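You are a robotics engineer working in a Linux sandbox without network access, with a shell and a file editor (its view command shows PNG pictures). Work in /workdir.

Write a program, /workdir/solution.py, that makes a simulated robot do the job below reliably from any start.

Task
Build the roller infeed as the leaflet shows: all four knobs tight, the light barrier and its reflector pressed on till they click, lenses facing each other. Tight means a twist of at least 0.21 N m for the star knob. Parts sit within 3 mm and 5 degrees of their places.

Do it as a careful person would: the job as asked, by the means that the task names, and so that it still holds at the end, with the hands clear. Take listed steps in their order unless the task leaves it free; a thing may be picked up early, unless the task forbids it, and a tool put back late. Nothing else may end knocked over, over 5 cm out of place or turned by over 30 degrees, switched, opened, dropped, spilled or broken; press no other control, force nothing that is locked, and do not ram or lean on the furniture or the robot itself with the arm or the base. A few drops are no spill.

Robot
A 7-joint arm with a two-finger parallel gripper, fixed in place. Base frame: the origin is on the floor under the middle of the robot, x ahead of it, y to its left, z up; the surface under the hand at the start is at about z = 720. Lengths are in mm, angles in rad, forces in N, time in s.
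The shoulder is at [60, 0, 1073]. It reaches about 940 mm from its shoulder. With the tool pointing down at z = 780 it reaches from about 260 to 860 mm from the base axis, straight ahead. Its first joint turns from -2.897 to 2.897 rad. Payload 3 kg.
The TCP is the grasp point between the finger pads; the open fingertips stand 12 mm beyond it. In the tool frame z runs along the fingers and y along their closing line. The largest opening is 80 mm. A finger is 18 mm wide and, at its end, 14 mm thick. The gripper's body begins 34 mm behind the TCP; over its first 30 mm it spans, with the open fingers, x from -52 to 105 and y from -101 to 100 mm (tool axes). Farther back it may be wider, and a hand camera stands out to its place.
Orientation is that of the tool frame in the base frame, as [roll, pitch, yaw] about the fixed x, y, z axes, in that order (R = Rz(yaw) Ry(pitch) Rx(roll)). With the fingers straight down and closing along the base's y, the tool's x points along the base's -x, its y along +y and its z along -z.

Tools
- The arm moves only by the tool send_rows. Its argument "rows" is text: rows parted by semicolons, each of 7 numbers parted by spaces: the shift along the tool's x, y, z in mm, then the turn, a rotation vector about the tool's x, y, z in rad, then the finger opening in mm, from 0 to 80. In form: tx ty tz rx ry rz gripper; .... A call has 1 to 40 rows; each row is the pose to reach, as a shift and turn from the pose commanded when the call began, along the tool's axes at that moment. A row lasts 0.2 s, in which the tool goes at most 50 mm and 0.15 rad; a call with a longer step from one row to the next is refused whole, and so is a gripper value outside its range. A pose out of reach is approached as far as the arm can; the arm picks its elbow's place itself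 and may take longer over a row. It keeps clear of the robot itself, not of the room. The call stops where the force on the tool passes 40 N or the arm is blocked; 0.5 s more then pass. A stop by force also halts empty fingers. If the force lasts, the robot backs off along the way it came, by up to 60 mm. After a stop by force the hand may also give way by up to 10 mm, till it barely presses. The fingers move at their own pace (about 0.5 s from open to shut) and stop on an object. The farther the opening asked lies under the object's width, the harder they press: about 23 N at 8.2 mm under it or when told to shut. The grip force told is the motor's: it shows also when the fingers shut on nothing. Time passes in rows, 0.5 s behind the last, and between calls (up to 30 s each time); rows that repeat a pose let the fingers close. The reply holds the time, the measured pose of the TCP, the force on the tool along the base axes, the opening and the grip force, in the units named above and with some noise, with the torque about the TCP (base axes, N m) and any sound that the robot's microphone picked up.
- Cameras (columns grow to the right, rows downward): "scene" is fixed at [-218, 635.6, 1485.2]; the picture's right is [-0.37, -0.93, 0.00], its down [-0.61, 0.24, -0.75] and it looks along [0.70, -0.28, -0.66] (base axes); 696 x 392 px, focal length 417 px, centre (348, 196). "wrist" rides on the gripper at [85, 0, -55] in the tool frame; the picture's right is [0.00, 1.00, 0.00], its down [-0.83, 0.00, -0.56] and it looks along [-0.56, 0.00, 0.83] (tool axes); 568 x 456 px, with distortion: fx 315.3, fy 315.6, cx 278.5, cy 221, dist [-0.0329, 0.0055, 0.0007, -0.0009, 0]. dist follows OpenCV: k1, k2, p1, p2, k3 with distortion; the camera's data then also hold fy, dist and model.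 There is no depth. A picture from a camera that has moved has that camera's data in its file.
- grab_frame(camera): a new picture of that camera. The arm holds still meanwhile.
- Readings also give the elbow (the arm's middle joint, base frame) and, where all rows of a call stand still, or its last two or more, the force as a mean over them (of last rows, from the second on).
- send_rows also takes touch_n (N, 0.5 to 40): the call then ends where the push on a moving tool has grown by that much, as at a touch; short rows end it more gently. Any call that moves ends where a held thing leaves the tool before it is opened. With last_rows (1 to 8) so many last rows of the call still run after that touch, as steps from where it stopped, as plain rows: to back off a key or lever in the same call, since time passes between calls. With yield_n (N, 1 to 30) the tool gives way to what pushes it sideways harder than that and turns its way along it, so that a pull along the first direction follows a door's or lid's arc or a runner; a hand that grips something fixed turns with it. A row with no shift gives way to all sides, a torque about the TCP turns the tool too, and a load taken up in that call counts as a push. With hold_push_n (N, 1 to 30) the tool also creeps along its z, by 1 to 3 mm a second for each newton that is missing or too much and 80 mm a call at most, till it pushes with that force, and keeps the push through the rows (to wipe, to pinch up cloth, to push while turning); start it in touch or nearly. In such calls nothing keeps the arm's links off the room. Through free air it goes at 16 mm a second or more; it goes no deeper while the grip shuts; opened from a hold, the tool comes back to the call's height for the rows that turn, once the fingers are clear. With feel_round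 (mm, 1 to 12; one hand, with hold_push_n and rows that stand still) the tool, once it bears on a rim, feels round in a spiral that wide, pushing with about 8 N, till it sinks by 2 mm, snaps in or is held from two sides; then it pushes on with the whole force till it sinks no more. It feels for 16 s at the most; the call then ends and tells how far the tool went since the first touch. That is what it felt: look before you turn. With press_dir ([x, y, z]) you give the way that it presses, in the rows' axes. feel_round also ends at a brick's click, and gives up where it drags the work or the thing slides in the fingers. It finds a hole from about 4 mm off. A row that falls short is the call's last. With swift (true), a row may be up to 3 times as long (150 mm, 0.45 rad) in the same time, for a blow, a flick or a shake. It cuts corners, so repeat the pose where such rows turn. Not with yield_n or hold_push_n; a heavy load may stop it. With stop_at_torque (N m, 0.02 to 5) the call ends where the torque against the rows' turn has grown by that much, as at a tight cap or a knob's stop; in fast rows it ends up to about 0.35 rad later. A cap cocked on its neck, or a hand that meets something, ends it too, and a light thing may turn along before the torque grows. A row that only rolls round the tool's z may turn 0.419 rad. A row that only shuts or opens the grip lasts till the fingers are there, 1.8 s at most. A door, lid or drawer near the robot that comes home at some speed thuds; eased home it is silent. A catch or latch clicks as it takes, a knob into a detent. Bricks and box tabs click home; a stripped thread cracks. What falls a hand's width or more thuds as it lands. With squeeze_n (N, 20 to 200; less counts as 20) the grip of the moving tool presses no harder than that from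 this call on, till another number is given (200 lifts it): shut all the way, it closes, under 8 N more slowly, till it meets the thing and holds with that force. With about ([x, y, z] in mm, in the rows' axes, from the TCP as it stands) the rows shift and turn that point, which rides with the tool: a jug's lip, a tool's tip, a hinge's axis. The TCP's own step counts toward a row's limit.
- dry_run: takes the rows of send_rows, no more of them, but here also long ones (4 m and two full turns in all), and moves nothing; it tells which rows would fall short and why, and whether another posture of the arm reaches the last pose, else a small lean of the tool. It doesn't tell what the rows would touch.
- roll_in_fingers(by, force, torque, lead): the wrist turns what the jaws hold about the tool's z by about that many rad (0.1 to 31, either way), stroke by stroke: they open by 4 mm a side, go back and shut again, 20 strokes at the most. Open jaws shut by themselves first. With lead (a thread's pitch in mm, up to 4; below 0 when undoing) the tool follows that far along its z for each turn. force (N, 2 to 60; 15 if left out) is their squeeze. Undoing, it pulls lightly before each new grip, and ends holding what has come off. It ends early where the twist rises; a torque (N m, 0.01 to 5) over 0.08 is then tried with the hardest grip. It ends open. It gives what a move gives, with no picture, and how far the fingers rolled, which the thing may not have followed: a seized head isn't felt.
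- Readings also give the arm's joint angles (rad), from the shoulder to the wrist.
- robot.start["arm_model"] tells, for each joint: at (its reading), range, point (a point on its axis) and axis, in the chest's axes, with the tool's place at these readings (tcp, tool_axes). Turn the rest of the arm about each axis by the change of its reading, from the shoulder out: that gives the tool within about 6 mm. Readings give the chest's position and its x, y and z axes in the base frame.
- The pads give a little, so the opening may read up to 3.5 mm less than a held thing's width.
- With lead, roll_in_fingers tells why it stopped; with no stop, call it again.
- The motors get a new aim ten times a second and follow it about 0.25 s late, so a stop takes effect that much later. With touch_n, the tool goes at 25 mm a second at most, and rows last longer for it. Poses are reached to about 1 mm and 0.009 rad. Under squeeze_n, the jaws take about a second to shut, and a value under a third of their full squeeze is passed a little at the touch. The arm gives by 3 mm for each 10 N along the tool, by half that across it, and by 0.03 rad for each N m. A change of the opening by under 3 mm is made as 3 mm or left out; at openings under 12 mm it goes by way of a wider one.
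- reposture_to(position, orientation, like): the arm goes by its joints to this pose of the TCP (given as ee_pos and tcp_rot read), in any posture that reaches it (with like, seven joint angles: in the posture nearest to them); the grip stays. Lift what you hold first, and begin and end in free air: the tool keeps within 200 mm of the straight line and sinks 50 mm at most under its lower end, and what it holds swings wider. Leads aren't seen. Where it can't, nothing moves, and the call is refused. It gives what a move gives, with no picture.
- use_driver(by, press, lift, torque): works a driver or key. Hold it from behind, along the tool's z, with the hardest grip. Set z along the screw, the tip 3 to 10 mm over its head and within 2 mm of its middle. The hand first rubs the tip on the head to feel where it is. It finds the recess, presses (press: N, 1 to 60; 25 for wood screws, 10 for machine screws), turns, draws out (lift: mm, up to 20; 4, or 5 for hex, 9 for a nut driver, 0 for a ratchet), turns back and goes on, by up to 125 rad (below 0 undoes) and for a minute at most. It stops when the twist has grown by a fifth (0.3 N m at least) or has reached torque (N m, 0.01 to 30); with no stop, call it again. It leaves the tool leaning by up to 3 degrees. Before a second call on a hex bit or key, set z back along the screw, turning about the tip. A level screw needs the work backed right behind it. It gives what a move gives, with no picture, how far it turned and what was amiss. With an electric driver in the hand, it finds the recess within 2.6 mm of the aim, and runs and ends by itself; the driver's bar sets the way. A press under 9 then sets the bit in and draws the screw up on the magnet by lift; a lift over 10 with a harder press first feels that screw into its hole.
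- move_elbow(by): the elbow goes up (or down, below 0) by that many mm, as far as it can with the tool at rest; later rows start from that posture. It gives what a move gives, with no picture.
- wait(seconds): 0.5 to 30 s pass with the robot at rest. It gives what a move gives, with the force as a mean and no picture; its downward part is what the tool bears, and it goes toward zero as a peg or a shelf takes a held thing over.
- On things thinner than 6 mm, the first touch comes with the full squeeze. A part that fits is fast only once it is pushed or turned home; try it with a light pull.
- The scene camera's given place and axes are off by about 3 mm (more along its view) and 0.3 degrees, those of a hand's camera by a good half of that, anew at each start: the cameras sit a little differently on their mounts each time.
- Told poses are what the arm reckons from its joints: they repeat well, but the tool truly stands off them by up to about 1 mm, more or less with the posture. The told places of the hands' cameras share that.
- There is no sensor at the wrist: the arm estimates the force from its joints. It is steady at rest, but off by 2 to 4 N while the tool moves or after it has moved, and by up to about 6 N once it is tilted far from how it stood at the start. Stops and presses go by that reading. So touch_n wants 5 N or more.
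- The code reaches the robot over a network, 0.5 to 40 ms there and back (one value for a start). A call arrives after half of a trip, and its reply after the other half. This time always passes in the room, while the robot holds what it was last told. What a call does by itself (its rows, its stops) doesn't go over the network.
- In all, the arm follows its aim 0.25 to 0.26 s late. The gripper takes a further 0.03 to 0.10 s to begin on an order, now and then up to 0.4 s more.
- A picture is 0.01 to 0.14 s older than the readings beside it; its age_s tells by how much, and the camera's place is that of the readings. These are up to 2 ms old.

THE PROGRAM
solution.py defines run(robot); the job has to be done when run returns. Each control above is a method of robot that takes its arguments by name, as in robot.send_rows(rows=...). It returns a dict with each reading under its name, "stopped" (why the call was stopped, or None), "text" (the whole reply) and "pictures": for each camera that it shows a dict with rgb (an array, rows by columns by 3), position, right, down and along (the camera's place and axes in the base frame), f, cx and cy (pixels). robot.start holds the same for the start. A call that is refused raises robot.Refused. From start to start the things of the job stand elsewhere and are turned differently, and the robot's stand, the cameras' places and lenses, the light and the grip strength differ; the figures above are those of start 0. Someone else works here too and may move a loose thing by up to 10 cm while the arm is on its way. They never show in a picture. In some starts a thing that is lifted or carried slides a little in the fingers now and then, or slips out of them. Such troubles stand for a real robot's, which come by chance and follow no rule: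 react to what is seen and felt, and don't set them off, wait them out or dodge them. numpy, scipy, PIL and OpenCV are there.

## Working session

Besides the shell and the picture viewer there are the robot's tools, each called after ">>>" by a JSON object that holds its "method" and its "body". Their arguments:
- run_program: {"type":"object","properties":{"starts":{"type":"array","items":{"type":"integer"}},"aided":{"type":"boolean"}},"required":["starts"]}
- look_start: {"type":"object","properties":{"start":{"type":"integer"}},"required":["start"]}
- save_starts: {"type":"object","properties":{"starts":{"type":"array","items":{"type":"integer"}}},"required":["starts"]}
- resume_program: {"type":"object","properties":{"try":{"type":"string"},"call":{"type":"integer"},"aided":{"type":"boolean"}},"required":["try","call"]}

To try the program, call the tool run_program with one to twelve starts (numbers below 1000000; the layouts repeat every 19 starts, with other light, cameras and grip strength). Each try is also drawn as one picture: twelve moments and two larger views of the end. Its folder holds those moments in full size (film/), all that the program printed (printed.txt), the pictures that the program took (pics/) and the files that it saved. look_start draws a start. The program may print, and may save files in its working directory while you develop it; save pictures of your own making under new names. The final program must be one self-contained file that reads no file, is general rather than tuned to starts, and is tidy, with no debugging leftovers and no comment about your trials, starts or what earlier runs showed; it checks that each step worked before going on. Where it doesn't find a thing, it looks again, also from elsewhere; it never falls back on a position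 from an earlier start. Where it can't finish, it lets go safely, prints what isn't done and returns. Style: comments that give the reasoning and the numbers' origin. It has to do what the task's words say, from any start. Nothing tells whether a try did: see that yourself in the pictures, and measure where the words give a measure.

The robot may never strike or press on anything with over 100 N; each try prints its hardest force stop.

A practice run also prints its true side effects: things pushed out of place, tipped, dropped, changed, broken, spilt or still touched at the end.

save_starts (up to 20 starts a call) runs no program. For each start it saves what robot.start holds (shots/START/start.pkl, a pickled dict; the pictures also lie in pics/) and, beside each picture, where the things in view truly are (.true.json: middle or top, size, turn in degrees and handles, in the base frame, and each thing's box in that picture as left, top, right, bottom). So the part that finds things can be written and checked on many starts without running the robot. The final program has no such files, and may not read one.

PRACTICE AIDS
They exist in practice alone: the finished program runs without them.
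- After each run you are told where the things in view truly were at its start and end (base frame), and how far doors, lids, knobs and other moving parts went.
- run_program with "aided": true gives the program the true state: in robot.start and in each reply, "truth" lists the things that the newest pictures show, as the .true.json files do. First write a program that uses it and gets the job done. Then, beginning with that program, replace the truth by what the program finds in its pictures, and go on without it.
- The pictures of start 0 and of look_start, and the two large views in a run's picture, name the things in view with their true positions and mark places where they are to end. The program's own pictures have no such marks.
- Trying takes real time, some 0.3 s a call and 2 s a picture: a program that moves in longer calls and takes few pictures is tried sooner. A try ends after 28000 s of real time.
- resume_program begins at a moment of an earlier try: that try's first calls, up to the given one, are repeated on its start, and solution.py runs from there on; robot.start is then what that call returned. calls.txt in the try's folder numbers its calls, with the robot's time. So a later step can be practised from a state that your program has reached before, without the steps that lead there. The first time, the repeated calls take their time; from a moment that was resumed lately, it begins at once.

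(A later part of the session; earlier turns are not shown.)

```bash
cd /workdir && wc -l src/*.py && cat src/10_head.py src/20_shapes.py src/25_parts.py
```

```text
    96 src/10_head.py
   178 src/20_shapes.py
   150 src/25_parts.py
   237 src/30_vision.py
   241 src/35_search.py
   110 src/38_relief.py
   187 src/40_arm.py
   177 src/45_plan.py
   270 src/50_bench.py
   444 src/60_job.py
  2090 total
import collections
import contextlib
import functools
import itertools

import cv2
import numpy as np
from scipy import ndimage
from scipy.spatial.transform import Rotation


class Setback(Exception):
    """A step went wrong in a way that a new look and a new try may mend."""


# ---------------------------------------------------------------------------
# Poses: 4 x 4 matrices, lengths in mm.
# ---------------------------------------------------------------------------

X, Y, Z = np.eye(3)
QUARTER, HALF = np.pi / 2, np.pi  # of a turn
TABLE = 720.0  # height of the bench top, from the task
SHOULDER = np.array([60.0, 0.0, 1073.0])  # from the task


def unit(v):
    v = np.asarray(v, float)
    return v / np.maximum(np.linalg.norm(v, axis=-1, keepdims=True), 1e-9)


def pose(place=(0, 0, 0), axes=np.eye(3)):
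    T = np.eye(4)
    T[:3, :3], T[:3, 3] = axes, place
    return T


def shift(x=0.0, y=0.0, z=0.0):
    return pose((x, y, z))


def turn(vector):
    return pose(axes=Rotation.from_rotvec(np.asarray(vector, float)).as_matrix())


def turn_of(T):
    return Rotation.from_matrix(T[:3, :3]).as_rotvec()


def inverse(T):
    return pose(-T[:3, :3].T @ T[:3, 3], T[:3, :3].T)


def apply(T, points):
    return np.asarray(points, float) @ T[:3, :3].T + T[:3, 3]


def nudge(six):
    """The small move given by a shift and a rotation vector."""
    return shift(*six[:3]) @ turn(six[3:])


def six_of(T):
    return np.r_[T[:3, 3], turn_of(T)]


def turned_about(T, point, vector):
    """T after a turn about a point, both given in the base frame."""
    return shift(*point) @ turn(vector) @ shift(*-np.asarray(point)) @ T


def bearing(v):
    return float(np.arctan2(v[1], v[0]))


def wrap(angle):
    return (angle + np.pi) % (2 * np.pi) - np.pi


def angle_between(a, b):
    return float(np.arccos(np.clip(unit(a) @ unit(b), -1, 1)))


def spaced(a, b, pitch):
    """Even steps from a to b, both included, none longer than the pitch."""
    return np.linspace(a, b, int(np.ceil(np.linalg.norm(np.subtract(b, a)) / pitch)) + 1)


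def level(T):
    """The pose on the bench top under T, with T's heading."""
    return shift(T[0, 3], T[1, 3], TABLE) @ turn(Z * bearing(T[:3, 0]))


def cross2(a, b):
    return a[..., 0] * b[..., 1] - a[..., 1] * b[..., 0]


# ---------------------------------------------------------------------------
# Shapes. Every part is a few prisms, which give its edges, outline and bulk.
# ---------------------------------------------------------------------------

ALONG = {"z": np.eye(4),                         # outline in (x, y)
         "x": pose(axes=np.c_[Y, Z, X]),         # outline in (y, z)
         "y": pose(axes=np.c_[Z, X, Y])}         # outline in (z, x)


class Prism:
    """An outline drawn out from lo to hi along one of the part's axes.

    `edges` names those worth fitting: the "lo" rim, the "hi" rim and the "side" edges.
    A prism that isn't `solid` (a hole's rim) hides nothing.
    """

    def __init__(self, outline, lo, hi, along="z", edges="lo hi side", solid=True):
        xy = np.asarray(outline, float)
        if cross2(xy, np.roll(xy, -1, 0)).sum() < 0:
            xy = xy[::-1]
        self.xy, self.run = xy, np.roll(xy, -1, 0) - xy
        self.lo, self.hi, self.solid, self.T = lo, hi, solid, ALONG[along]
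        count, axes = len(xy), self.T[:3, :3]
        self.low, self.high = (np.c_[xy, np.full(count, h)] @ axes.T for h in (lo, hi))
        side = unit(np.c_[self.run[:, 1], -self.run[:, 0], np.zeros(count)]) @ axes.T
        up, before = np.tile(axes[:, 2], (count, 1)), np.roll(side, 1, 0)
        # Facets that meet at under 45 degrees stand for a curve: they show only as its outline.
        sharp = (side * before).sum(1) < 0.7
        always = np.ones(count, bool)
        kinds = {"lo": (self.low, np.roll(self.low, -1, 0), side, -up, always),
                 "hi": (self.high, np.roll(self.high, -1, 0), side, up, always),
                 "side": (self.low, self.high, side, before, sharp)}
        self.edges = [kinds[name] for name in edges.split()]

    def covers(self, xy):
        """Whether points lie within the outline (by counting crossings)."""
        rise = xy[:, None, 1] - self.xy[:, 1]
        share = rise / np.where(self.run[:, 1] == 0, 1e-12, self.run[:, 1])
        spans = (rise < 0) != (rise < self.run[:, 1])
        return (spans & (xy[:, None, 0] < self.xy[:, 0] + share * self.run[:, 0])).sum(1) % 2 == 1

    def hides(self, points, eye):
        """Whether the prism stands between the points and the eye."""
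        p, d = points @ self.T[:3, :3], (eye - points) @ self.T[:3, :3]
        to = self.xy - p[:, None, :2]
        slant = cross2(d[:, None, :2], self.run) + 1e-12
        t, share = cross2(to, self.run) / slant, cross2(to, d[:, None, :2]) / slant
        height = p[:, None, 2] + t * d[:, None, 2]
        hit = ((t > 0) & (t < 1) & (share >= 0) & (share <= 1)
               & (height > self.lo) & (height < self.hi)).any(1)
        for cap in (self.lo, self.hi):
            t = (cap - p[:, 2]) / (d[:, 2] + 1e-12)
            hit |= (t > 0) & (t < 1) & self.covers(p[:, :2] + t[:, None] * d[:, :2])
        return hit

    def distance(self, points):
        """Distance from the prism's surface, below zero inside."""
        p = points @ self.T[:3, :3]
        to = p[:, None, :2] - self.xy
        share = np.clip((to * self.run).sum(2) / (self.run ** 2).sum(1), 0, 1)
        across = np.linalg.norm(to - share[..., None] * self.run, axis=2).min(1)
        across = np.where(self.covers(p[:, :2]), -across, across)
        along = np.maximum(self.lo - p[:, 2], p[:, 2] - self.hi)
        outside = np.hypot(np.maximum(across, 0), np.maximum(along, 0))
        return outside + np.minimum(np.maximum(across, along), 0)

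    def skin(self, pitch):
        """Points all over the surface, no farther apart than the pitch."""
        rim = np.vstack([spaced(a, a + run, pitch)[:-1] for a, run in zip(self.xy, self.run)])
        cap = np.array(list(itertools.product(*(spaced(a.min(), a.max(), pitch) for a in self.xy.T))))
        cap = cap[self.covers(cap)]
        layers = [*((rim, h) for h in spaced(self.lo, self.hi, pitch)), (cap, self.lo), (cap, self.hi)]
        return apply(self.T, np.vstack([np.c_[xy, np.full(len(xy), h)] for xy, h in layers]))


def rectangle(a0, a1, b0, b1):
    return [(a0, b0), (a1, b0), (a1, b1), (a0, b1)]


def circle(radius, a=0.0, b=0.0, facets=36):
    angle = np.arange(facets) * 2 * np.pi / facets
    return np.c_[a + radius * np.cos(angle), b + radius * np.sin(angle)]


def box(x0, x1, y0, y1, z0, z1, **options):
    return Prism(rectangle(x0, x1, y0, y1), z0, z1, **options)


class Shape:
    """A part's prisms and the name of its colour (see COLOURS)."""

    def __init__(self, colour, *prisms, middle=None):
        self.colour = colour
        self.solids = [p for p in prisms if p.solid]
        self.corners = np.vstack([np.r_[p.low, p.high] for p in self.solids])
        self.middle = (self.corners.min(0) + self.corners.max(0)) / 2 if middle is None else np.array(middle)
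        self.radius = np.linalg.norm(self.corners - self.middle, axis=1).max()
        groups = [group for p in prisms for group in p.edges]
        self.edges = [np.concatenate(column) for column in zip(*groups)]

    def hides(self, points, eye):
        hit = np.zeros(len(points), bool)
        ray = unit(eye - points)
        near = np.linalg.norm(np.cross(self.middle - points, ray), axis=1) < self.radius
        for prism in self.solids if near.any() else ():
            hit[near] |= prism.hides(points[near], eye)
        return hit

    def distance(self, points):
        return np.min([p.distance(points) for p in self.solids], axis=0)

    def apart(self, T, U):
        """How far the shape at T sticks out of the shape at U."""
        return self.distance(apply(inverse(U) @ T, self.corners[::len(self.corners) // 48 + 1])).max()

    def overlaps(self, T, other, U, share=0.12):
        """Whether the shape at T has that share of its bulk in common with another at U."""
        points = apply(inverse(U) @ T, self.probes[0])
        near = ((points > other.corners.min(0) - 1) & (points < other.corners.max(0) + 1)).all(1)
        return near.mean() > share and (other.distance(points[near]) < 0.5).sum() > share * len(points)

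    @functools.cache
    def skin(self, pitch):
        return np.vstack([p.skin(pitch) for p in self.solids])

    def probes(self):
        """Random points in the shape and in a shell round it, to compare with what is seen."""
        low, high = self.corners.min(0) - 8, self.corners.max(0) + 8
        points = np.random.default_rng(0).uniform(low, high, (6000, 3))
        distance = self.distance(points)
        return points[distance < -0.5][:80], points[(distance > 3) & (distance < 8)][:160]

    def edge_points(self, eye, step):
        """Points on the edges that the eye sees, with each edge's direction and outward side."""
        a, b, one, other, sharp = self.edges
        sees_one, sees_other = (((eye - a) * n).sum(1) > 0 for n in (one, other))
        keep = (sees_one != sees_other) | (sees_one & sharp)
        a, run, out = a[keep], (b - a)[keep], unit(one + other)[keep]
        # Even spacing along all the edges, end to end.
        length = np.linalg.norm(run, axis=1)
        ends = np.cumsum(length)
        at = np.arange(step / 2, ends[-1], step) if len(ends) else np.zeros(0)
        k = np.searchsorted(ends, at)
        back = ends[k] - at
        points = a[k] + run[k] * (1 - back / length[k])[:, None]
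        # Corners are rounded in the pictures: stay off the ends of straight edges.
        margin = np.where(length[k] > 5, np.minimum(step / 2, length[k] / 4), 0)
        good = (back >= margin) & (length[k] - back >= margin)
        good &= ~self.hides(points + 0.15 * out[k], eye)
        return points[good], unit(run[k])[good], out[k][good]


def hidden(points, eye, things):
    """Which points lie behind one of these (shape, pose)."""
    hit = np.zeros(len(points), bool)
    for shape, T in things:
        back = inverse(T)
        hit |= shape.hides(apply(back, points), apply(back, eye))
    return hit


class Assembly:
    """Several (shape, pose) whose edges are fitted as one shape's. The first carries the others."""

    def __init__(self, members):
        self.members, self.middle, self.probes = members, members[0][0].middle, members[0][0].probes

    def edge_points(self, eye, step):
        found = []
        for k, (shape, T) in enumerate(self.members):
            points, run, out = shape.edge_points(apply(inverse(T), eye), step)
            points, run, out = apply(T, points), run @ T[:3, :3].T, out @ T[:3, :3].T
            seen = ~hidden(points + 0.6 * out, eye, self.members[:k] + self.members[k + 1:])
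            found.append((points[seen], run[seen], out[seen]))
        return map(np.concatenate, zip(*found))


# ---------------------------------------------------------------------------
# The kit. Its sizes come from fitting these shapes to close wrist pictures;
# where each part goes is what the leaflet shows.
# ---------------------------------------------------------------------------

# The frame: origin on the bench under its middle, x toward the end stop, -y the label's side.
BEAM_TOP = 46.0
SLOTS = -133.0 + 47.0 * np.arange(6)
GROOVE = 141.0
STUDS = [(x, y) for y in (77.0, -77.0) for x in (-109.5, 31.5)]
PEG_X, PEG_Y = 118.0, 79.0  # the square peg is at -y, the flat one at +y
LENS_HEIGHT = 29.0  # over the foot of the light barrier and of the reflector


def frame_shape():
    inner, outer, end, notch_end = 58.1, 89.75, 154.85, 67.55
    beam = [(end, inner), (end, outer), (-end, outer), (-end, inner)]
    for x, half in [*((x, 4.75) for x in SLOTS), (GROOVE, 3.7)]:
        beam += [(x - half, inner), (x - half, notch_end), (x + half, notch_end), (x + half, inner)]
    beams = [Prism(np.array(beam) * [1, side], 0, BEAM_TOP, edges="hi") for side in (1, -1)]
    bars = [box(x - 15, x + 15, -inner, inner, 0, 10, edges="") for x in (-130, 0, 135)]
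    studs = [Prism(circle(3, x, y, 12), BEAM_TOP, BEAM_TOP + 10.5, edges="") for x, y in STUDS]
    pegs = [box(PEG_X - a, PEG_X + a, y - b, y + b, BEAM_TOP, BEAM_TOP + 11, edges="")
            for y, a, b in ((-PEG_Y, 4.6, 4.6), (PEG_Y, 9, 2.5))]
    return Shape("metal", *beams, *bars, *studs, *pegs)


FRAME = frame_shape()

# How a part can lie on the bench, and how often it must then be set down anew before the hand
# can take it the way that it is mounted.
Rest = collections.namedtuple("Rest", "pose stops")
# The middle between the pads, the line along which the jaws close, the width there, a cost for
# choosing it, by how much the TCP may stay short of that middle, and whether the part keeps from
# drooping. The fingertips must get well past the middle of what is round.
Pinch = collections.namedtuple("Pinch", "point across width cost shorts firm", defaults=[range(0, 13, 2), True])


class Kind:
    """A kind of part. Its own z points up once it is mounted.

    rests:  (rotation vector, stops) for each way to lie, and optionally the height of what it lies on
    twins:  rotation vectors that leave the part as it is
    alike:  more that leave only its outline as it is
    double: a move that leaves its outline so nearly as it is that only a close look tells
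    lean:   how far the tool may lean while it mounts the part
    rise:   how far over its seat the part is clear of the frame
    slants: angles by which the jaws may come askew, to reach farther; the part tips to meet the pads
    """

    def __init__(self, name, count, shape, rests, pinches, lean, rise, twins=(), alike=(), double=None, slants=()):
        self.name, self.count, self.shape, self.lean, self.rise = name, count, shape, lean, rise
        self.double = double
        self.slants = [0, *slants, *(-angle for angle in slants)]
        self.pinches = [Pinch(*p) for p in pinches]
        self.twins = [turned_about(np.eye(4), shape.middle, v) for v in (0 * Z, *twins)]
        self.alike = self.twins + [turned_about(np.eye(4), shape.middle, v) for v in alike]
        self.rests, self.looks = [], []
        for vector, stops, *raised in rests:
            T = turn(vector) @ shift(*-shape.middle)
            T = shift(z=sum(raised) - apply(T, shape.corners)[:, 2].min()) @ T
            if not raised:
                self.rests.append(Rest(T, stops))
            if not any(np.allclose((T @ a)[2], U[2]) for a in self.alike for U in self.looks):
                self.looks.append(T)

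    def snapped(self, T, tolerance=1):
        """The level ways to lie that are near T, the nearest first; then T itself.

        A tolerance of 1 is what a fit may be off by: 0.1 rad of tilt, or 6 mm of height.
        """
        if self is ROLLER:  # its spin means nothing: take the one with x level
            across = unit(np.cross(T[:3, 1], Z))
            T = pose(T[:3, 3], np.c_[across, T[:3, 1], np.cross(across, T[:3, 1])])
        middle, near = apply(T, self.shape.middle), []
        for rest in {tuple((look @ a)[2].round(2)): look @ a for look in self.looks for a in self.alike}.values():
            up = T[:3, :3] @ rest[2, :3]
            tilt, drop = angle_between(up, Z), middle[2] - TABLE - apply(rest, self.shape.middle)[2]
            if (off := np.hypot(tilt / 0.1, drop / 6)) < tolerance:
                near.append((off, shift(z=-drop) @ turned_about(T, middle, unit(np.cross(up, Z)) * tilt)))
        return [U for _, U in sorted(near, key=lambda pair: pair[0])] + [T]


def star_outline():
    angle = np.arange(40) * 2 * np.pi / 40
    return (14.3 + 2.15 * np.cos(5 * angle))[:, None] * np.c_[-np.sin(angle), np.cos(angle)]


def sensor_kind(name, colour, width, depth):
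    """A box that looks along its +y and has its socket in its foot."""
    return Kind(name, 1, Shape(colour, box(-width / 2, width / 2, -depth / 2, depth / 2, 0, 41.5)),
                rests=[(0 * X, 0), *((QUARTER * v, 1) for v in (X, -X, Y, -Y)), (HALF * X, 2)],
                pinches=[*(((0, 0, z), across, w, cost + (z < 20))
                           for z in (33.5, 8) for across, w, cost in ((X, width, 0), (Y, depth, 0.5))),
                         ((0, 0, 20.75), Z, 41.5, 1)],
                lean=0.1, rise=11, alike=HALF * np.eye(3))


# Origin at its middle, y along the axle. On their board the rollers lie 6 mm higher, and the
# fingertips clear its ribs with the TCP 4 mm over the axle.
ROLLER = Kind("roller", 6,
              Shape("grey", Prism(circle(15), -51, 51, "y", "side"), Prism(circle(13.6), -52.4, 52.4, "y", "lo hi"),
                    Prism(circle(12.4), -55.3, 55.3, "y", "lo hi"), Prism(circle(3.9, facets=24), -66, 66, "y")),
              rests=[(0 * X, 0), (0 * X, 0, 6)],
              pinches=[*(((0, y, 0), X, 30, abs(y) / 30, (4, 6, 8)) for y in (0, 22, -22, 44, -44)),
                       *(((0, y, 0), X, 7.8, 6, (0, 2, 4, 6, 8), False) for y in (65, -65))],
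              lean=0.6, rise=24, twins=[HALF * Z], slants=(0.15, 0.25, 0.33))
# The others have their origin under the middle of the face that they stand on when mounted.
STOP = Kind("end stop", 1,
            Shape("yellow", Prism([(8.9, 56), (3, 56), (3, 66.6), (-3, 66.6), (-3, 56), (-8.9, 56), (-8.9, -56),
                                   (-3, -56), (-3, -66.6), (3, -66.6), (3, -56), (8.9, -56)], 0, 64.8)),
            rests=[(0 * X, 0), (QUARTER * X, 1), (QUARTER * Y, 2)],
            pinches=[*(((0, y, z), X, 17.8, abs(y) / 60) for y in (0, 22, -22, 44, -44) for z in (53, 12)),
                     *(((0, y, 32.5), Z, 65, 1) for y in (0, 42, -42))],
            lean=0.6, rise=34, twins=HALF * np.eye(3), slants=(0.22, 0.44))
# An angle along x with its upright flange at -y, and two holes for the studs.
RAIL = Kind("guide rail", 2,
            Shape("green", Prism([(-16, 0), (16, 0), (16, 3.7), (-12, 3.7), (-12, 27.9), (-16, 27.9)],
                                 -109.8, 109.8, "x"),
                  *(Prism(circle(3.8, x, 3, 16), 0, 3.7, edges="hi", solid=False) for x in (-70.7, 70.7))),
            rests=[(0 * X, 0), (QUARTER * X, np.inf)],  # from its flange it can only be tipped over
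            pinches=[((x, *point), across, 4, abs(x) / 40) for x in (0, 30, -30, 85, -85)
                     for point, across in (((-14, 20), Y), ((8, 2), Z))],
            lean=0.45, rise=11, slants=(0.22, 0.44), double=turned_about(np.eye(4), (0, -16, 0), HALF * unit(Y + Z)))
# It lies on two lobes of its star, level or with its stem on the bench too. Jaws that close
# square to a lobe meet it evenly from both sides.
KNOB = Kind("star knob", 4,
            Shape("black", Prism(circle(7.8), 0, 12, edges="lo side"), Prism(circle(7.4), 12, 28.8, edges="side"),
                  Prism(star_outline(), 28.8, 41.4), middle=(0, 0, 20.7)),
            rests=[(0 * X, 0), (QUARTER * X, 1), ((QUARTER - 0.21) * X, 1), (HALF * X, 2)],
            pinches=[*(((0, 0, z), turn(Z * k * HALF / 5)[:3, 0], width, cost, range(least, 9, 2))
                       for z, width, cost, least in ((35, 31, 0, 4), (8, 15.6, 1, 0)) for k in range(5)),
                     ((0, 0, 20.7), Z, 41.4, 1)],
            lean=0.1, rise=7, twins=[Z * k * 2 * HALF / 5 for k in range(1, 5)])
REFLECTOR = sensor_kind("reflector", "red", 25.7, 15.6)
BARRIER = sensor_kind("light barrier", "blue", 25.7, 19.5)
KINDS = (ROLLER, STOP, RAIL, KNOB, REFLECTOR, BARRIER)

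# The seats in the frame's axes, in the leaflet's order. The rails' flanges face the rollers, and
# the lenses face each other.
Seat = collections.namedtuple("Seat", "kind pose")
SEATS = [*(Seat(ROLLER, shift(x, 0, 37)) for x in SLOTS),
         Seat(STOP, shift(GROOVE, 0, 12)),
         Seat(RAIL, shift(-39, 74, BEAM_TOP)),
         Seat(RAIL, shift(-39, -74, BEAM_TOP) @ turn(HALF * Z)),
         *(Seat(KNOB, shift(x, y, BEAM_TOP + 4)) for x, y in STUDS),
         Seat(REFLECTOR, shift(PEG_X, PEG_Y, BEAM_TOP) @ turn(HALF * Z)),
         Seat(BARRIER, shift(PEG_X, -PEG_Y, BEAM_TOP))]
```

```bash
cd /workdir && cat src/30_vision.py
```

```text
# ---------------------------------------------------------------------------
# Pictures: projection, colours, and fitting a shape's edges.
# ---------------------------------------------------------------------------

# Ranges of warmth, greenness and lightness (see hues), each taken from the bench top's. That
# cancels a camera's colour cast and exposure. Grey lies 0.3 below the bench in warmth.
COLOURS = {"bench": [((-0.13, 0.38), (-0.07, 0.07), (-0.9, 0.5))],  # with the rollers' board
           "grey": [((-0.55, -0.17), (-0.12, 0.05), (-9, 9))],
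           "metal": [((-0.55, -0.2), (-0.12, 0.05), (-0.45, 9))],
           "black": [((-0.6, -0.06), (-0.15, 0.1), (-9, -0.45)),
                     ((-0.6, 0.1), (-0.15, 0.1), (-9, -1.15)),  # too dark to have a hue
                     ((-0.55, -0.2), (-0.12, 0.05), (-9, -0.15))],  # with the lamp's sheen
           "green": [((-9, -0.12), (0.1, 9), (-9, 9))],
           "yellow": [((0.4, 9), (0.17, 9), (-9, 9))],
           "red": [((0.1, 9), (-9, -0.24), (-9, 9))],
           "blue": [((-9, -0.55), (-0.3, 0.12), (-9, 9))]}


def hues(rgb):
    """Warmth, greenness and lightness. As logarithms, the first two don't change in a shadow."""
    red, green, blue = np.log(cv2.GaussianBlur(rgb, (0, 0), 0.8) + 4).transpose(2, 0, 1)
    return np.dstack([red - blue, green - (red + blue) / 2, (red + green + blue) / 3])


class Camera:
    """What is learnt about a camera: how it truly sits on its mount, and how it shows the bench."""

    def __init__(self):
        self.mount, self.tint = np.eye(4), None

    def learn_tint(self, views):
        """The bench is the common colour that is 0.3 warmer than the common grey."""
        seen = np.concatenate([hues(v.rgb)[::3, ::3, :2].reshape(-1, 2) for v in views])
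        counts, warmth = np.histogram(seen[np.abs(seen[:, 1]) < 0.12, 0], 150, (-0.5, 1))
        counts = ndimage.gaussian_filter1d(counts.astype(float), 3)
        self.tint = np.array([warmth[30 + np.argmax(counts[30:] * counts[:-30])], 0])
        for width in (0.12, 0.06, 0.04):
            self.tint = np.median(seen[(np.abs(seen - self.tint) < (0.08, width)).all(1)], axis=0)


def told_pose(picture):
    """The camera's pose as the robot tells it; its axes come rounded."""
    axes = np.c_[picture["right"], picture["down"], picture["along"]]
    return pose(picture["position"], Rotation.from_matrix(axes).as_matrix())


class View:
    """One picture with its camera's pose and lens, and the hand's pose when it was taken."""

    def __init__(self, picture, camera, tool=None, blinds=()):
        self.rgb = np.asarray(picture["rgb"])[..., :3].astype(np.float32)
        self.size = np.array(self.rgb.shape[1::-1])
        self.focal = np.array([picture["f"], picture.get("fy", picture["f"])])
        self.centre = np.array([picture["cx"], picture["cy"]])
        self.dist = np.asarray(picture.get("dist", np.zeros(5)), float)
        self.told, self.camera, self.tool = told_pose(picture), camera, tool
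        self.blinds = list(blinds)  # (shape, pose) of what rides in front of the lens
        red, green, blue = self.rgb.transpose(2, 0, 1)
        # Brightness and two colour differences: linear in the pixels, so blur doesn't move an edge.
        self.tones = np.dstack([(red + green + blue) / 3, red - blue, green - (red + blue) / 2])
        self.shades = {}

    @property
    def pose(self):
        return self.told @ self.camera.mount

    @property
    def eye(self):
        return self.pose[:3, 3]

    def project(self, points):
        """Pixels of points in the base frame (OpenCV's distortion model)."""
        local = apply(inverse(self.pose), points)
        depth = np.maximum(local[..., 2], 1e-3)
        x, y = (local[..., 0] / depth).clip(-2, 2), (local[..., 1] / depth).clip(-2, 2)
        k1, k2, p1, p2, k3 = self.dist
        r2 = x * x + y * y
        gain = 1 + r2 * (k1 + r2 * (k2 + r2 * k3)) + 2 * (p1 * y + p2 * x)
        return np.stack([x * gain + p2 * r2, y * gain + p1 * r2], -1) * self.focal + self.centre

    def within(self, pixels, margin=3):
        return ((pixels >= margin) & (pixels <= self.size - 1 - margin)).all(-1)

    def hidden(self, points, others=()):
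        return hidden(points, self.eye, [*self.blinds, *others])

    def outline(self, *things):
        """The mask that these (shape, pose) fill."""
        mask = np.zeros(self.rgb.shape[:2], np.uint8)
        for shape, T in things:
            for prism in shape.solids:
                rims = self.project(apply(T, np.stack([prism.low, prism.high])))
                low, high = np.round(rims * 8).astype(np.int32)
                walls = np.stack([low, np.roll(low, -1, 0), np.roll(high, -1, 0), high], 1)
                for face in (low, high, *walls):
                    cv2.fillPoly(mask, [face], 1, shift=3)
        return mask

    def clear(self, others=()):
        """The mask of what is neither a finger nor one of these things."""
        return 1 - cv2.dilate(self.outline(*self.blinds, *others), np.ones((5, 5), np.uint8))

    def shade(self, colour):
        """For each pixel, from 0 to 1, how well it has this colour."""
        if colour not in self.shades:
            seen = hues(self.rgb) - np.r_[self.camera.tint, 0].astype(np.float32)
            bench = (np.abs(seen[..., :2]) < (0.08, 0.04)).all(2)
            seen[..., 2] -= np.median(seen[..., 2][bench] if bench.mean() > 0.01 else seen[..., 2])
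            room = [(np.minimum(seen - low, high - seen) / np.float32([0.08, 0.04, 0.2])).min(2)
                    for low, high in np.float32(COLOURS[colour]).transpose(0, 2, 1)]
            self.shades[colour] = (0.5 + np.max(room, axis=0)).clip(0, 1)
        return self.shades[colour]

    def solid(self, colour):
        """Like shade, but a sensor's housing is taken as a whole, with its lens."""
        shade = self.shade(colour)
        if colour in ("red", "blue"):
            shade = shade.copy()
            for rim in cv2.findContours(np.uint8(shade > 0.5), cv2.RETR_EXTERNAL, cv2.CHAIN_APPROX_SIMPLE)[0]:
                cv2.fillConvexPoly(shade, cv2.convexHull(rim), 1)
        return shade


def sample(image, pixels):
    """Bilinear values of an image at an array of pixel positions."""
    grid = np.asarray(pixels, np.float32)
    flat = grid.reshape(-1, 2)
    rows = np.resize(flat, (-(-len(flat) // 512), 512, 2))  # remap limits a row's length
    values = cv2.remap(image, rows[..., 0], rows[..., 1], cv2.INTER_LINEAR,
                       borderMode=cv2.BORDER_REPLICATE)
    return values.reshape(-1, *image.shape[2:])[:len(flat)].reshape(*grid.shape[:-1], *image.shape[2:])


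def edge_matches(view, shape, T, reach, others=(), by_colour=False):
    """Searches across each visible edge of the shape for that edge in the picture.

    Returns the shape's points, the pixels found for them, the edges' normals in the picture,
    and how many points were tried.
    """
    eye = apply(inverse(T), view.eye)
    mm_per_pixel = max(np.linalg.norm(eye - shape.middle), 60) / view.focal[0]
    points, run, out = shape.edge_points(eye, 4 * mm_per_pixel)
    world = apply(T, points)
    pixels = view.project(world)
    keep = view.within(pixels, reach + 3)
    keep[keep] = ~view.hidden(apply(T, points + 0.6 * out)[keep], others)
    points, run, out, pixels = points[keep], run[keep], out[keep], pixels[keep]
    if not len(points):
        return points, pixels, pixels, 0
    along = unit(view.project(apply(T, points + 0.1 * run)) - pixels)
    normal = along[:, ::-1] * [1, -1]
    outward = ((view.project(apply(T, points + 0.1 * out)) - pixels) * normal).sum(1)
    normal *= np.where(outward < 0, -1, 1)[:, None]
    steps = np.arange(-reach - 3, reach + 3.01, 0.5)
    grid = (pixels[:, None, None] + steps[None, :, None, None] * normal[:, None, None]
            + np.array([-1.0, 0, 1])[None, None, :, None] * along[:, None, None])
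    if by_colour:
        # Only the outer outline counts: there the part's colour ends.
        rim = sample(view.outline((shape, T)).astype(np.float32), pixels + 2.5 * normal) < 0.3
        total = np.cumsum(sample(view.solid(shape.colour), grid).mean(2), axis=1)
        strength = (2 * total[:, 5:-7] - total[:, :-12] - total[:, 10:-2]) / 5 * rim[:, None]
        least, tried = 0.3, int(rim.sum())
    else:
        profile = sample(view.tones, grid).mean(2)
        strength = np.linalg.norm(profile[:, 8:-4] - profile[:, 4:-8], axis=2)
        least, tried = 6.0, len(points)  # grain leaves about 2 grey levels here
    steps = steps[6:-6]
    peak = np.zeros(strength.shape, bool)
    peak[:, 1:-1] = (strength[:, 1:-1] >= strength[:, :-2]) & (strength[:, 1:-1] > strength[:, 2:])
    best = (strength * peak * np.exp(-0.5 * (steps / reach) ** 2)).argmax(1).clip(1, len(steps) - 2)
    row = np.arange(len(best))
    before, top, after = (strength[row, best + k] for k in (-1, 0, 1))
    offset = steps[best] + 0.25 * (after - before) / np.maximum(2 * top - before - after, 1e-6)
    good = peak[row, best] & (top > least)
    return points[good], (pixels + offset[:, None] * normal)[good], normal[good], tried


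def settle(residuals, start, spread, scale):
    """Robust Gauss-Newton: least pixel residuals, with each unknown held to 0 +- its spread.

    Errors along one edge go together, so a point counts as if it were good to only 1 px.
    """
    x, spread = np.array(start, float), np.asarray(spread, float)
    probes = np.diag(np.minimum(spread, 1) * 1e-3)
    for _ in range(4):
        r = residuals(x)
        J = np.stack([(residuals(x + h) - r) / h.sum() for h in probes], 1)
        weight = 1 / (1 + (r / scale) ** 2) ** 2
        normal = J.T @ (J * weight[:, None]) + np.diag(spread ** -2)
        x -= np.linalg.solve(normal, J.T @ (weight * r) + x / spread ** 2)
    return x


def misses(view, T, matches):
    points, pixels, normal, _ = matches
    return ((view.project(apply(T, points)) - pixels) * normal).sum(1)


# The rounds of a fit: how many pixels each searches across an edge, and whether by colour alone.
COARSE = ((16, True), (10, True), (5, True), (3, False), (2, False), (2, False))
FINE = ((6, False), (4, False), (3, False), (2, False), (2, False))
WIDE = ((10, False), *FINE)
Fit = collections.namedtuple("Fit", "pose share tried")


def fit(views, shape, T, spread, pivot=None, rounds=COARSE, others=()):
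    """Fits a shape's pose to pictures, from the guess T.

    `spread` says how far the guess may be off (3 shifts, 3 turns) in the axes of `pivot`, by
    default the base's axes at the part's middle.
    """
    pivot = shift(*apply(T, shape.middle)) if pivot is None else pivot
    rest, x = inverse(pivot) @ T, np.zeros(6)
    views = [v for v in views if v.within(v.project(apply(T, shape.probes[1]))).any()]
    if not views:
        return Fit(T, 0.0, 0)

    def placed(x):
        return pivot @ nudge(x) @ rest

    for reach, by_colour in rounds:
        found = [edge_matches(v, shape, placed(x), reach, others, by_colour) for v in views]

        def residuals(x):
            return np.concatenate([misses(v, placed(x), m) for v, m in zip(views, found)])

        x = settle(residuals, x, spread, 0.6 * reach)
    return agreement(views, shape, placed(x), others)


def agreement(views, shape, T, others=()):
    """The share of the shape's visible edge points that lie on an edge in the pictures, and their number."""
    found = [edge_matches(v, shape, T, 2, others) for v in views]
    tried = sum(m[3] for m in found)
    return Fit(T, sum((np.abs(misses(v, T, m)) < 0.9).sum() for v, m in zip(views, found)) / max(tried, 1), tried)
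```

```bash
cd /workdir && cat src/35_search.py
```

```text
# ---------------------------------------------------------------------------
# Searching for a part whose pose isn't known.
# ---------------------------------------------------------------------------

class Volume:
    """A box of cells over the bench, each with the share of the views that show a colour there.

    Things already known say nothing, for or against, about the cells in line with them.
    """

    def __init__(self, views, colour, region, cell, known=()):
        self.origin, size = region
        self.cell, self.corner = cell, np.array([-size[0] / 2, -size[1] / 2, cell / 2])
        self.count = (np.array(size) // cell).astype(int)
        points = apply(self.origin, self.corner + cell * np.indices(self.count).reshape(3, -1).T)
        votes, voters = np.zeros((2, len(points)))
        for view in views:
            pixels = view.project(points)
            inside = view.within(pixels)
            if inside.any():
                clear = view.clear(known).astype(np.float32)
                seen = sample(np.dstack([view.solid(colour) * clear, clear]), pixels[inside])
                votes[inside] += seen[:, 0]
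                voters[inside] += seen[:, 1]
        # A cell that no view shows counts as half filled.
        self.filled = (((votes + 0.1) / (voters + 0.2)) ** 2).reshape(self.count)

    def peaks(self, height, most):
        """Places at that height which are fuller than their surroundings."""
        layer = self.filled[..., int(min(height // self.cell, self.count[2] - 1))]
        spot = ndimage.gaussian_filter(layer, 6 / self.cell) - ndimage.gaussian_filter(layer, 22 / self.cell)
        found = np.argwhere((spot == ndimage.maximum_filter(spot, 5)) & (spot > 0.08))
        found = found[np.argsort(-spot[tuple(found.T)])[:most]]
        return np.c_[self.corner[:2] + self.cell * found, np.full(len(found), height)]

    def score(self, shape, axes, middles):
        """How full each pose of the shape is, less how full the shell round it is.

        The shell counts half, as the cells behind a part look full too.
        """
        means = []
        for probes in shape.probes:
            points = (probes - shape.middle) @ axes.transpose(0, 2, 1) + middles[:, None]
            index = np.rint((points - self.corner) / self.cell).astype(int).clip(0, self.count - 1)
            filled = self.filled[index[..., 0], index[..., 1], index[..., 2]]
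            means.append(np.where(points[..., 2] > -2, filled, 0).mean(1))
        return means[0] - means[1] / 2

    def search(self, shape, rests, anchor=None):
        """Likely (score, pose) of a shape, the best first: lying in one of these ways or, with none, anyhow.

        Its anchor is tried on every peak at many turns. The best turn of each sector then climbs
        by steps along and about the shape's own axes.
        """
        lever = shape.middle - (shape.probes[0].mean(0) if anchor is None else anchor)
        if rests:
            yaws = Rotation.from_rotvec(np.outer(np.radians(np.arange(0, 360, 7.5)), Z)).as_matrix()
            tries = [((yaws @ rest[:3, :3]).reshape(8, -1, 3, 3), place) for rest in rests
                     for place in self.peaks(apply(rest, shape.middle - lever)[2], 40)]
        else:
            jitter = Rotation.from_rotvec(np.random.default_rng(0).uniform(-0.7, 0.7, (16, 3))).as_matrix()
            sectors = Rotation.create_group("O").as_matrix()[:, None] @ jitter
            tries = [(sectors, place) for height in range(10, self.cell * self.count[2], 12)
                     for place in self.peaks(height, 5)]
        if not tries:
            return []
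        axes, middles = [], []
        for sectors, place in tries:
            turns = sectors.reshape(-1, 3, 3)
            scores = self.score(shape, turns, place + turns @ lever).reshape(len(sectors), -1)
            axes += list(sectors[np.arange(len(sectors)), scores.argmax(1)])
            middles += [place] * len(sectors)
        axes = np.array(axes)
        middles = middles + axes @ lever
        scores = self.score(shape, axes, middles)
        for size in np.geomspace(max(shape.radius / 3, 8), 1.5, 10):
            for move in np.r_[np.eye(6), -np.eye(6)] * size:
                shifts, turns = axes @ move[:3], axes @ move[3:] / shape.radius
                if rests:
                    shifts, turns = shifts * (X + Y), turns * Z
                k = np.flatnonzero(np.linalg.norm(shifts + turns * shape.radius, axis=1) > size / 2)
                if len(k):
                    tried = Rotation.from_rotvec(turns[k]).as_matrix() @ axes[k], middles[k] + shifts[k]
                    new = self.score(shape, *tried)
                    up = new > scores[k]
                    axes[k[up]], middles[k[up]], scores[k[up]] = tried[0][up], tried[1][up], new[up]
            keep = np.argsort(-scores)[:max(len(scores) * 2 // 3, 250)]
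            axes, middles, scores = axes[keep], middles[keep], scores[keep]
        return [(score, self.origin @ pose(middle - turned @ shape.middle, turned))
                for score, turned, middle in zip(scores, axes, middles) if score > 0.25]


def rivals(shape, scored, places, ways):
    """Sorts poses into groups that claim the same place, each with its few different attitudes."""
    groups, tops = [], []
    for score, T in scored:
        k = next((k for k, group in enumerate(groups) if shape.overlaps(T, shape, group[0])), None)
        if k is None and len(groups) < places:
            groups.append([T])
            tops.append(score)
        elif k is not None and len(groups[k]) < ways and score > 0.65 * tops[k]:
            moved = [shift(*apply(U, shape.middle) - apply(T, shape.middle)) @ T for U in groups[k]]
            if all(shape.apart(M, U) > min(0.09 * shape.radius, 4.5) for M, U in zip(moved, groups[k])):
                groups[k].append(T)
    return groups


LYING = (8, 8, 4, 0.01, 0.01, 0.3)  # how far a guess may be off for a part on the bench
ANYHOW = (8, 8, 8, 0.3, 0.3, 0.3)
# True fits put 0.7 to 1.0 of their edge points on an edge; look-alikes reach about 0.6.
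GOOD, SURE = 0.55, 0.7


def locate(views, kind, region, known, most, anyhow=False):
    """Up to so many poses of parts of this kind in the region, other than the known things."""
    shape = kind.shape
    volume = Volume(views, shape.colour, region, 3 if anyhow else 4, known)
    found = []
    for group in rivals(shape, volume.search(shape, None if anyhow else kind.looks), most + 3, 12 if anyhow else 6):
        fits = [fit(views, shape, T, ANYHOW if anyhow else LYING, others=known) for T in group]
        fits = [f for f in fits if f.tried > 55 and credible(views, shape, f, known)]
        if fits:
            found.append(max(fits, key=lambda f: f.share))
        if sum(f.share > SURE for f in distinct(shape, found)) >= most:
            break
    return distinct(shape, found)[:most]


def credible(views, shape, found, known):
    """Whether a fit lies on edges, has the right colour and keeps out of the known things."""
    return (found.share > GOOD and coloured(views, shape, found.pose, known) > 0.5
            and not any(shape.overlaps(found.pose, *thing, share=0.25) for thing in known))


def distinct(shape, fits):
    """The fits, the best first, without those that overlap a better one."""
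    kept = []
    for f in sorted(fits, key=lambda f: -f.share):
        if not any(shape.overlaps(f.pose, shape, other.pose) for other in kept):
            kept.append(f)
    return kept


def coloured(views, shape, T, others=()):
    """The share of the shape's visible bulk that has its colour in the pictures."""
    points, seen = apply(T, shape.probes[0]), [np.zeros(1)]
    for view in views:
        pixels = view.project(points)
        shown = view.within(pixels) & ~view.hidden(points, others)
        if shown.any():
            seen.append(sample(view.solid(shape.colour), pixels[shown]))
    return np.concatenate(seen).mean()


def locate_frame(views, region, cell):
    """The frame's best fit, or None. Its two ends differ only in the notches, so both are tried."""
    poses = Volume(views, FRAME.colour, region, cell).search(FRAME, [np.eye(4)], anchor=np.array([0, 74, 30]))

    def best(guesses):
        return max((fit(views, FRAME, T, (15, 15, 1, 0.003, 0.003, 0.1), rounds=WIDE) for T in guesses),
                   key=lambda f: f.share ** 3 * f.tried)

    if not poses:
        return None
    rough = best(T for group in rivals(FRAME, poses, 4, 3) for T in group).pose
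    found = best(rough @ shift(x) @ turn(Z * a) for x in np.arange(-60, 61, 15) for a in (0, HALF))
    return found if found.share > GOOD and found.tried > 90 else None


def pushed_poses(views, assembly, T):
    """Poses within 11 cm of T on the bench at which the members of an assembly have their colours."""
    steps, yaws = np.arange(-110, 111, 5.0), np.arange(-4, 5) * 0.08
    shifts = np.stack(np.meshgrid(steps, steps, [0], indexing="ij"), -1)
    scores = np.zeros((len(yaws), len(steps), len(steps)))
    for (k, yaw), view, (shape, U) in itertools.product(enumerate(yaws), views, assembly.members):
        inner, shell = (apply(T @ turn(Z * yaw) @ U, probes[:40]) for probes in shape.probes)
        filled = [sample(view.solid(shape.colour), view.project(points + shifts)).mean(2) for points in (inner, shell)]
        scores[k] += filled[0] - filled[1] / 2
    peaks = np.argwhere(scores == ndimage.maximum_filter(scores, 3))
    peaks = peaks[np.argsort(-scores[tuple(peaks.T)])[:6]]
    return [shift(steps[i], steps[j]) @ T @ turn(Z * yaws[k]) for k, i, j in peaks]


def calibrate(far, near, camera, frame):
    """Finds how the camera sits on its mount, together with the frame's pose, from views all round.

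    The camera's spreads are the task's 3 mm and 0.3 degrees. The frame is held on the bench top, or
    its height would trade off against the camera's. The far views lead, as the same error is fewer
    pixels there.
    """
    def placed(x):
        camera.mount = nudge(x[6:])
        return level(frame) @ nudge(x[:6])

    def residuals(x):
        T = placed(x)
        return np.concatenate([misses(v, T, m) for v, m in zip(views, found)])

    spread = np.array([5, 5, 0.1, 0.003, 0.003, 0.02, 3, 3, 3, 0.005, 0.005, 0.005])
    for x in [0 * spread, *np.random.default_rng(0).normal(0, spread / 2, (8, 12))]:
        for views, reach in [*((far, r) for r in (8, 5, 3)), *((far + near, r) for r in (8, 5, 3, 2, 2))]:
            found = [edge_matches(v, FRAME, placed(x), reach) for v in views]
            x = settle(residuals, x, spread, 0.6 * reach)
        if agreement(near, FRAME, placed(x)).share > 0.8:
            return placed(x)
    raise Setback("the pictures of the frame don't agree")


def patch(view, T, centre, a, b, others):
    """Pixels of a small rectangle on a part's face, or None if the face is turned away or hidden."""
    steps = np.linspace(-1, 1, 5)
    points = apply(T, [centre + i * a + j * b for i in steps for j in steps])
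    outward = T[:3, :3] @ unit(np.cross(a, b))
    pixels = view.project(points)
    facing = outward @ unit(view.eye - points[12])
    if facing > 0.35 and view.within(pixels).all() and not view.hidden(points + outward, others).any():
        return pixels
    return None


def marks_agree(view, kind, T, others):
    """Whether a picture bears out that a sensor's lens and socket are where this pose has them.

    The lens is the one spot that lacks the housing's colour. The socket is a shaded pit in its end.
    """
    depth, height = kind.shape.corners[:, 1:].max(0)
    for side, z in itertools.product((1, -1), (LENS_HEIGHT, height - LENS_HEIGHT)):
        pixels = patch(view, T, np.array([0, side * depth, z]), 4 * Z * side, 5 * X, others)
        if pixels is not None:
            if (sample(view.shade(kind.shape.colour), pixels).mean() < 0.5) != (side > 0 and z == LENS_HEIGHT):
                return False
    for side, z in ((-1, 0), (1, height)):
        parts = [patch(view, T, np.array([0, y, z]), 3.5 * X * side, w * Y, others)
                 for y, w in ((0, 1.5), (depth - 2.2, 0.6), (2.2 - depth, 0.6))]
        if all(p is not None for p in parts):
            middle, *rim = (np.log(sample(view.rgb.max(2), p).mean() + 4) for p in parts)
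            if (abs(middle - np.mean(rim)) > 0.12) != (side < 0):
                return False
    return True
```

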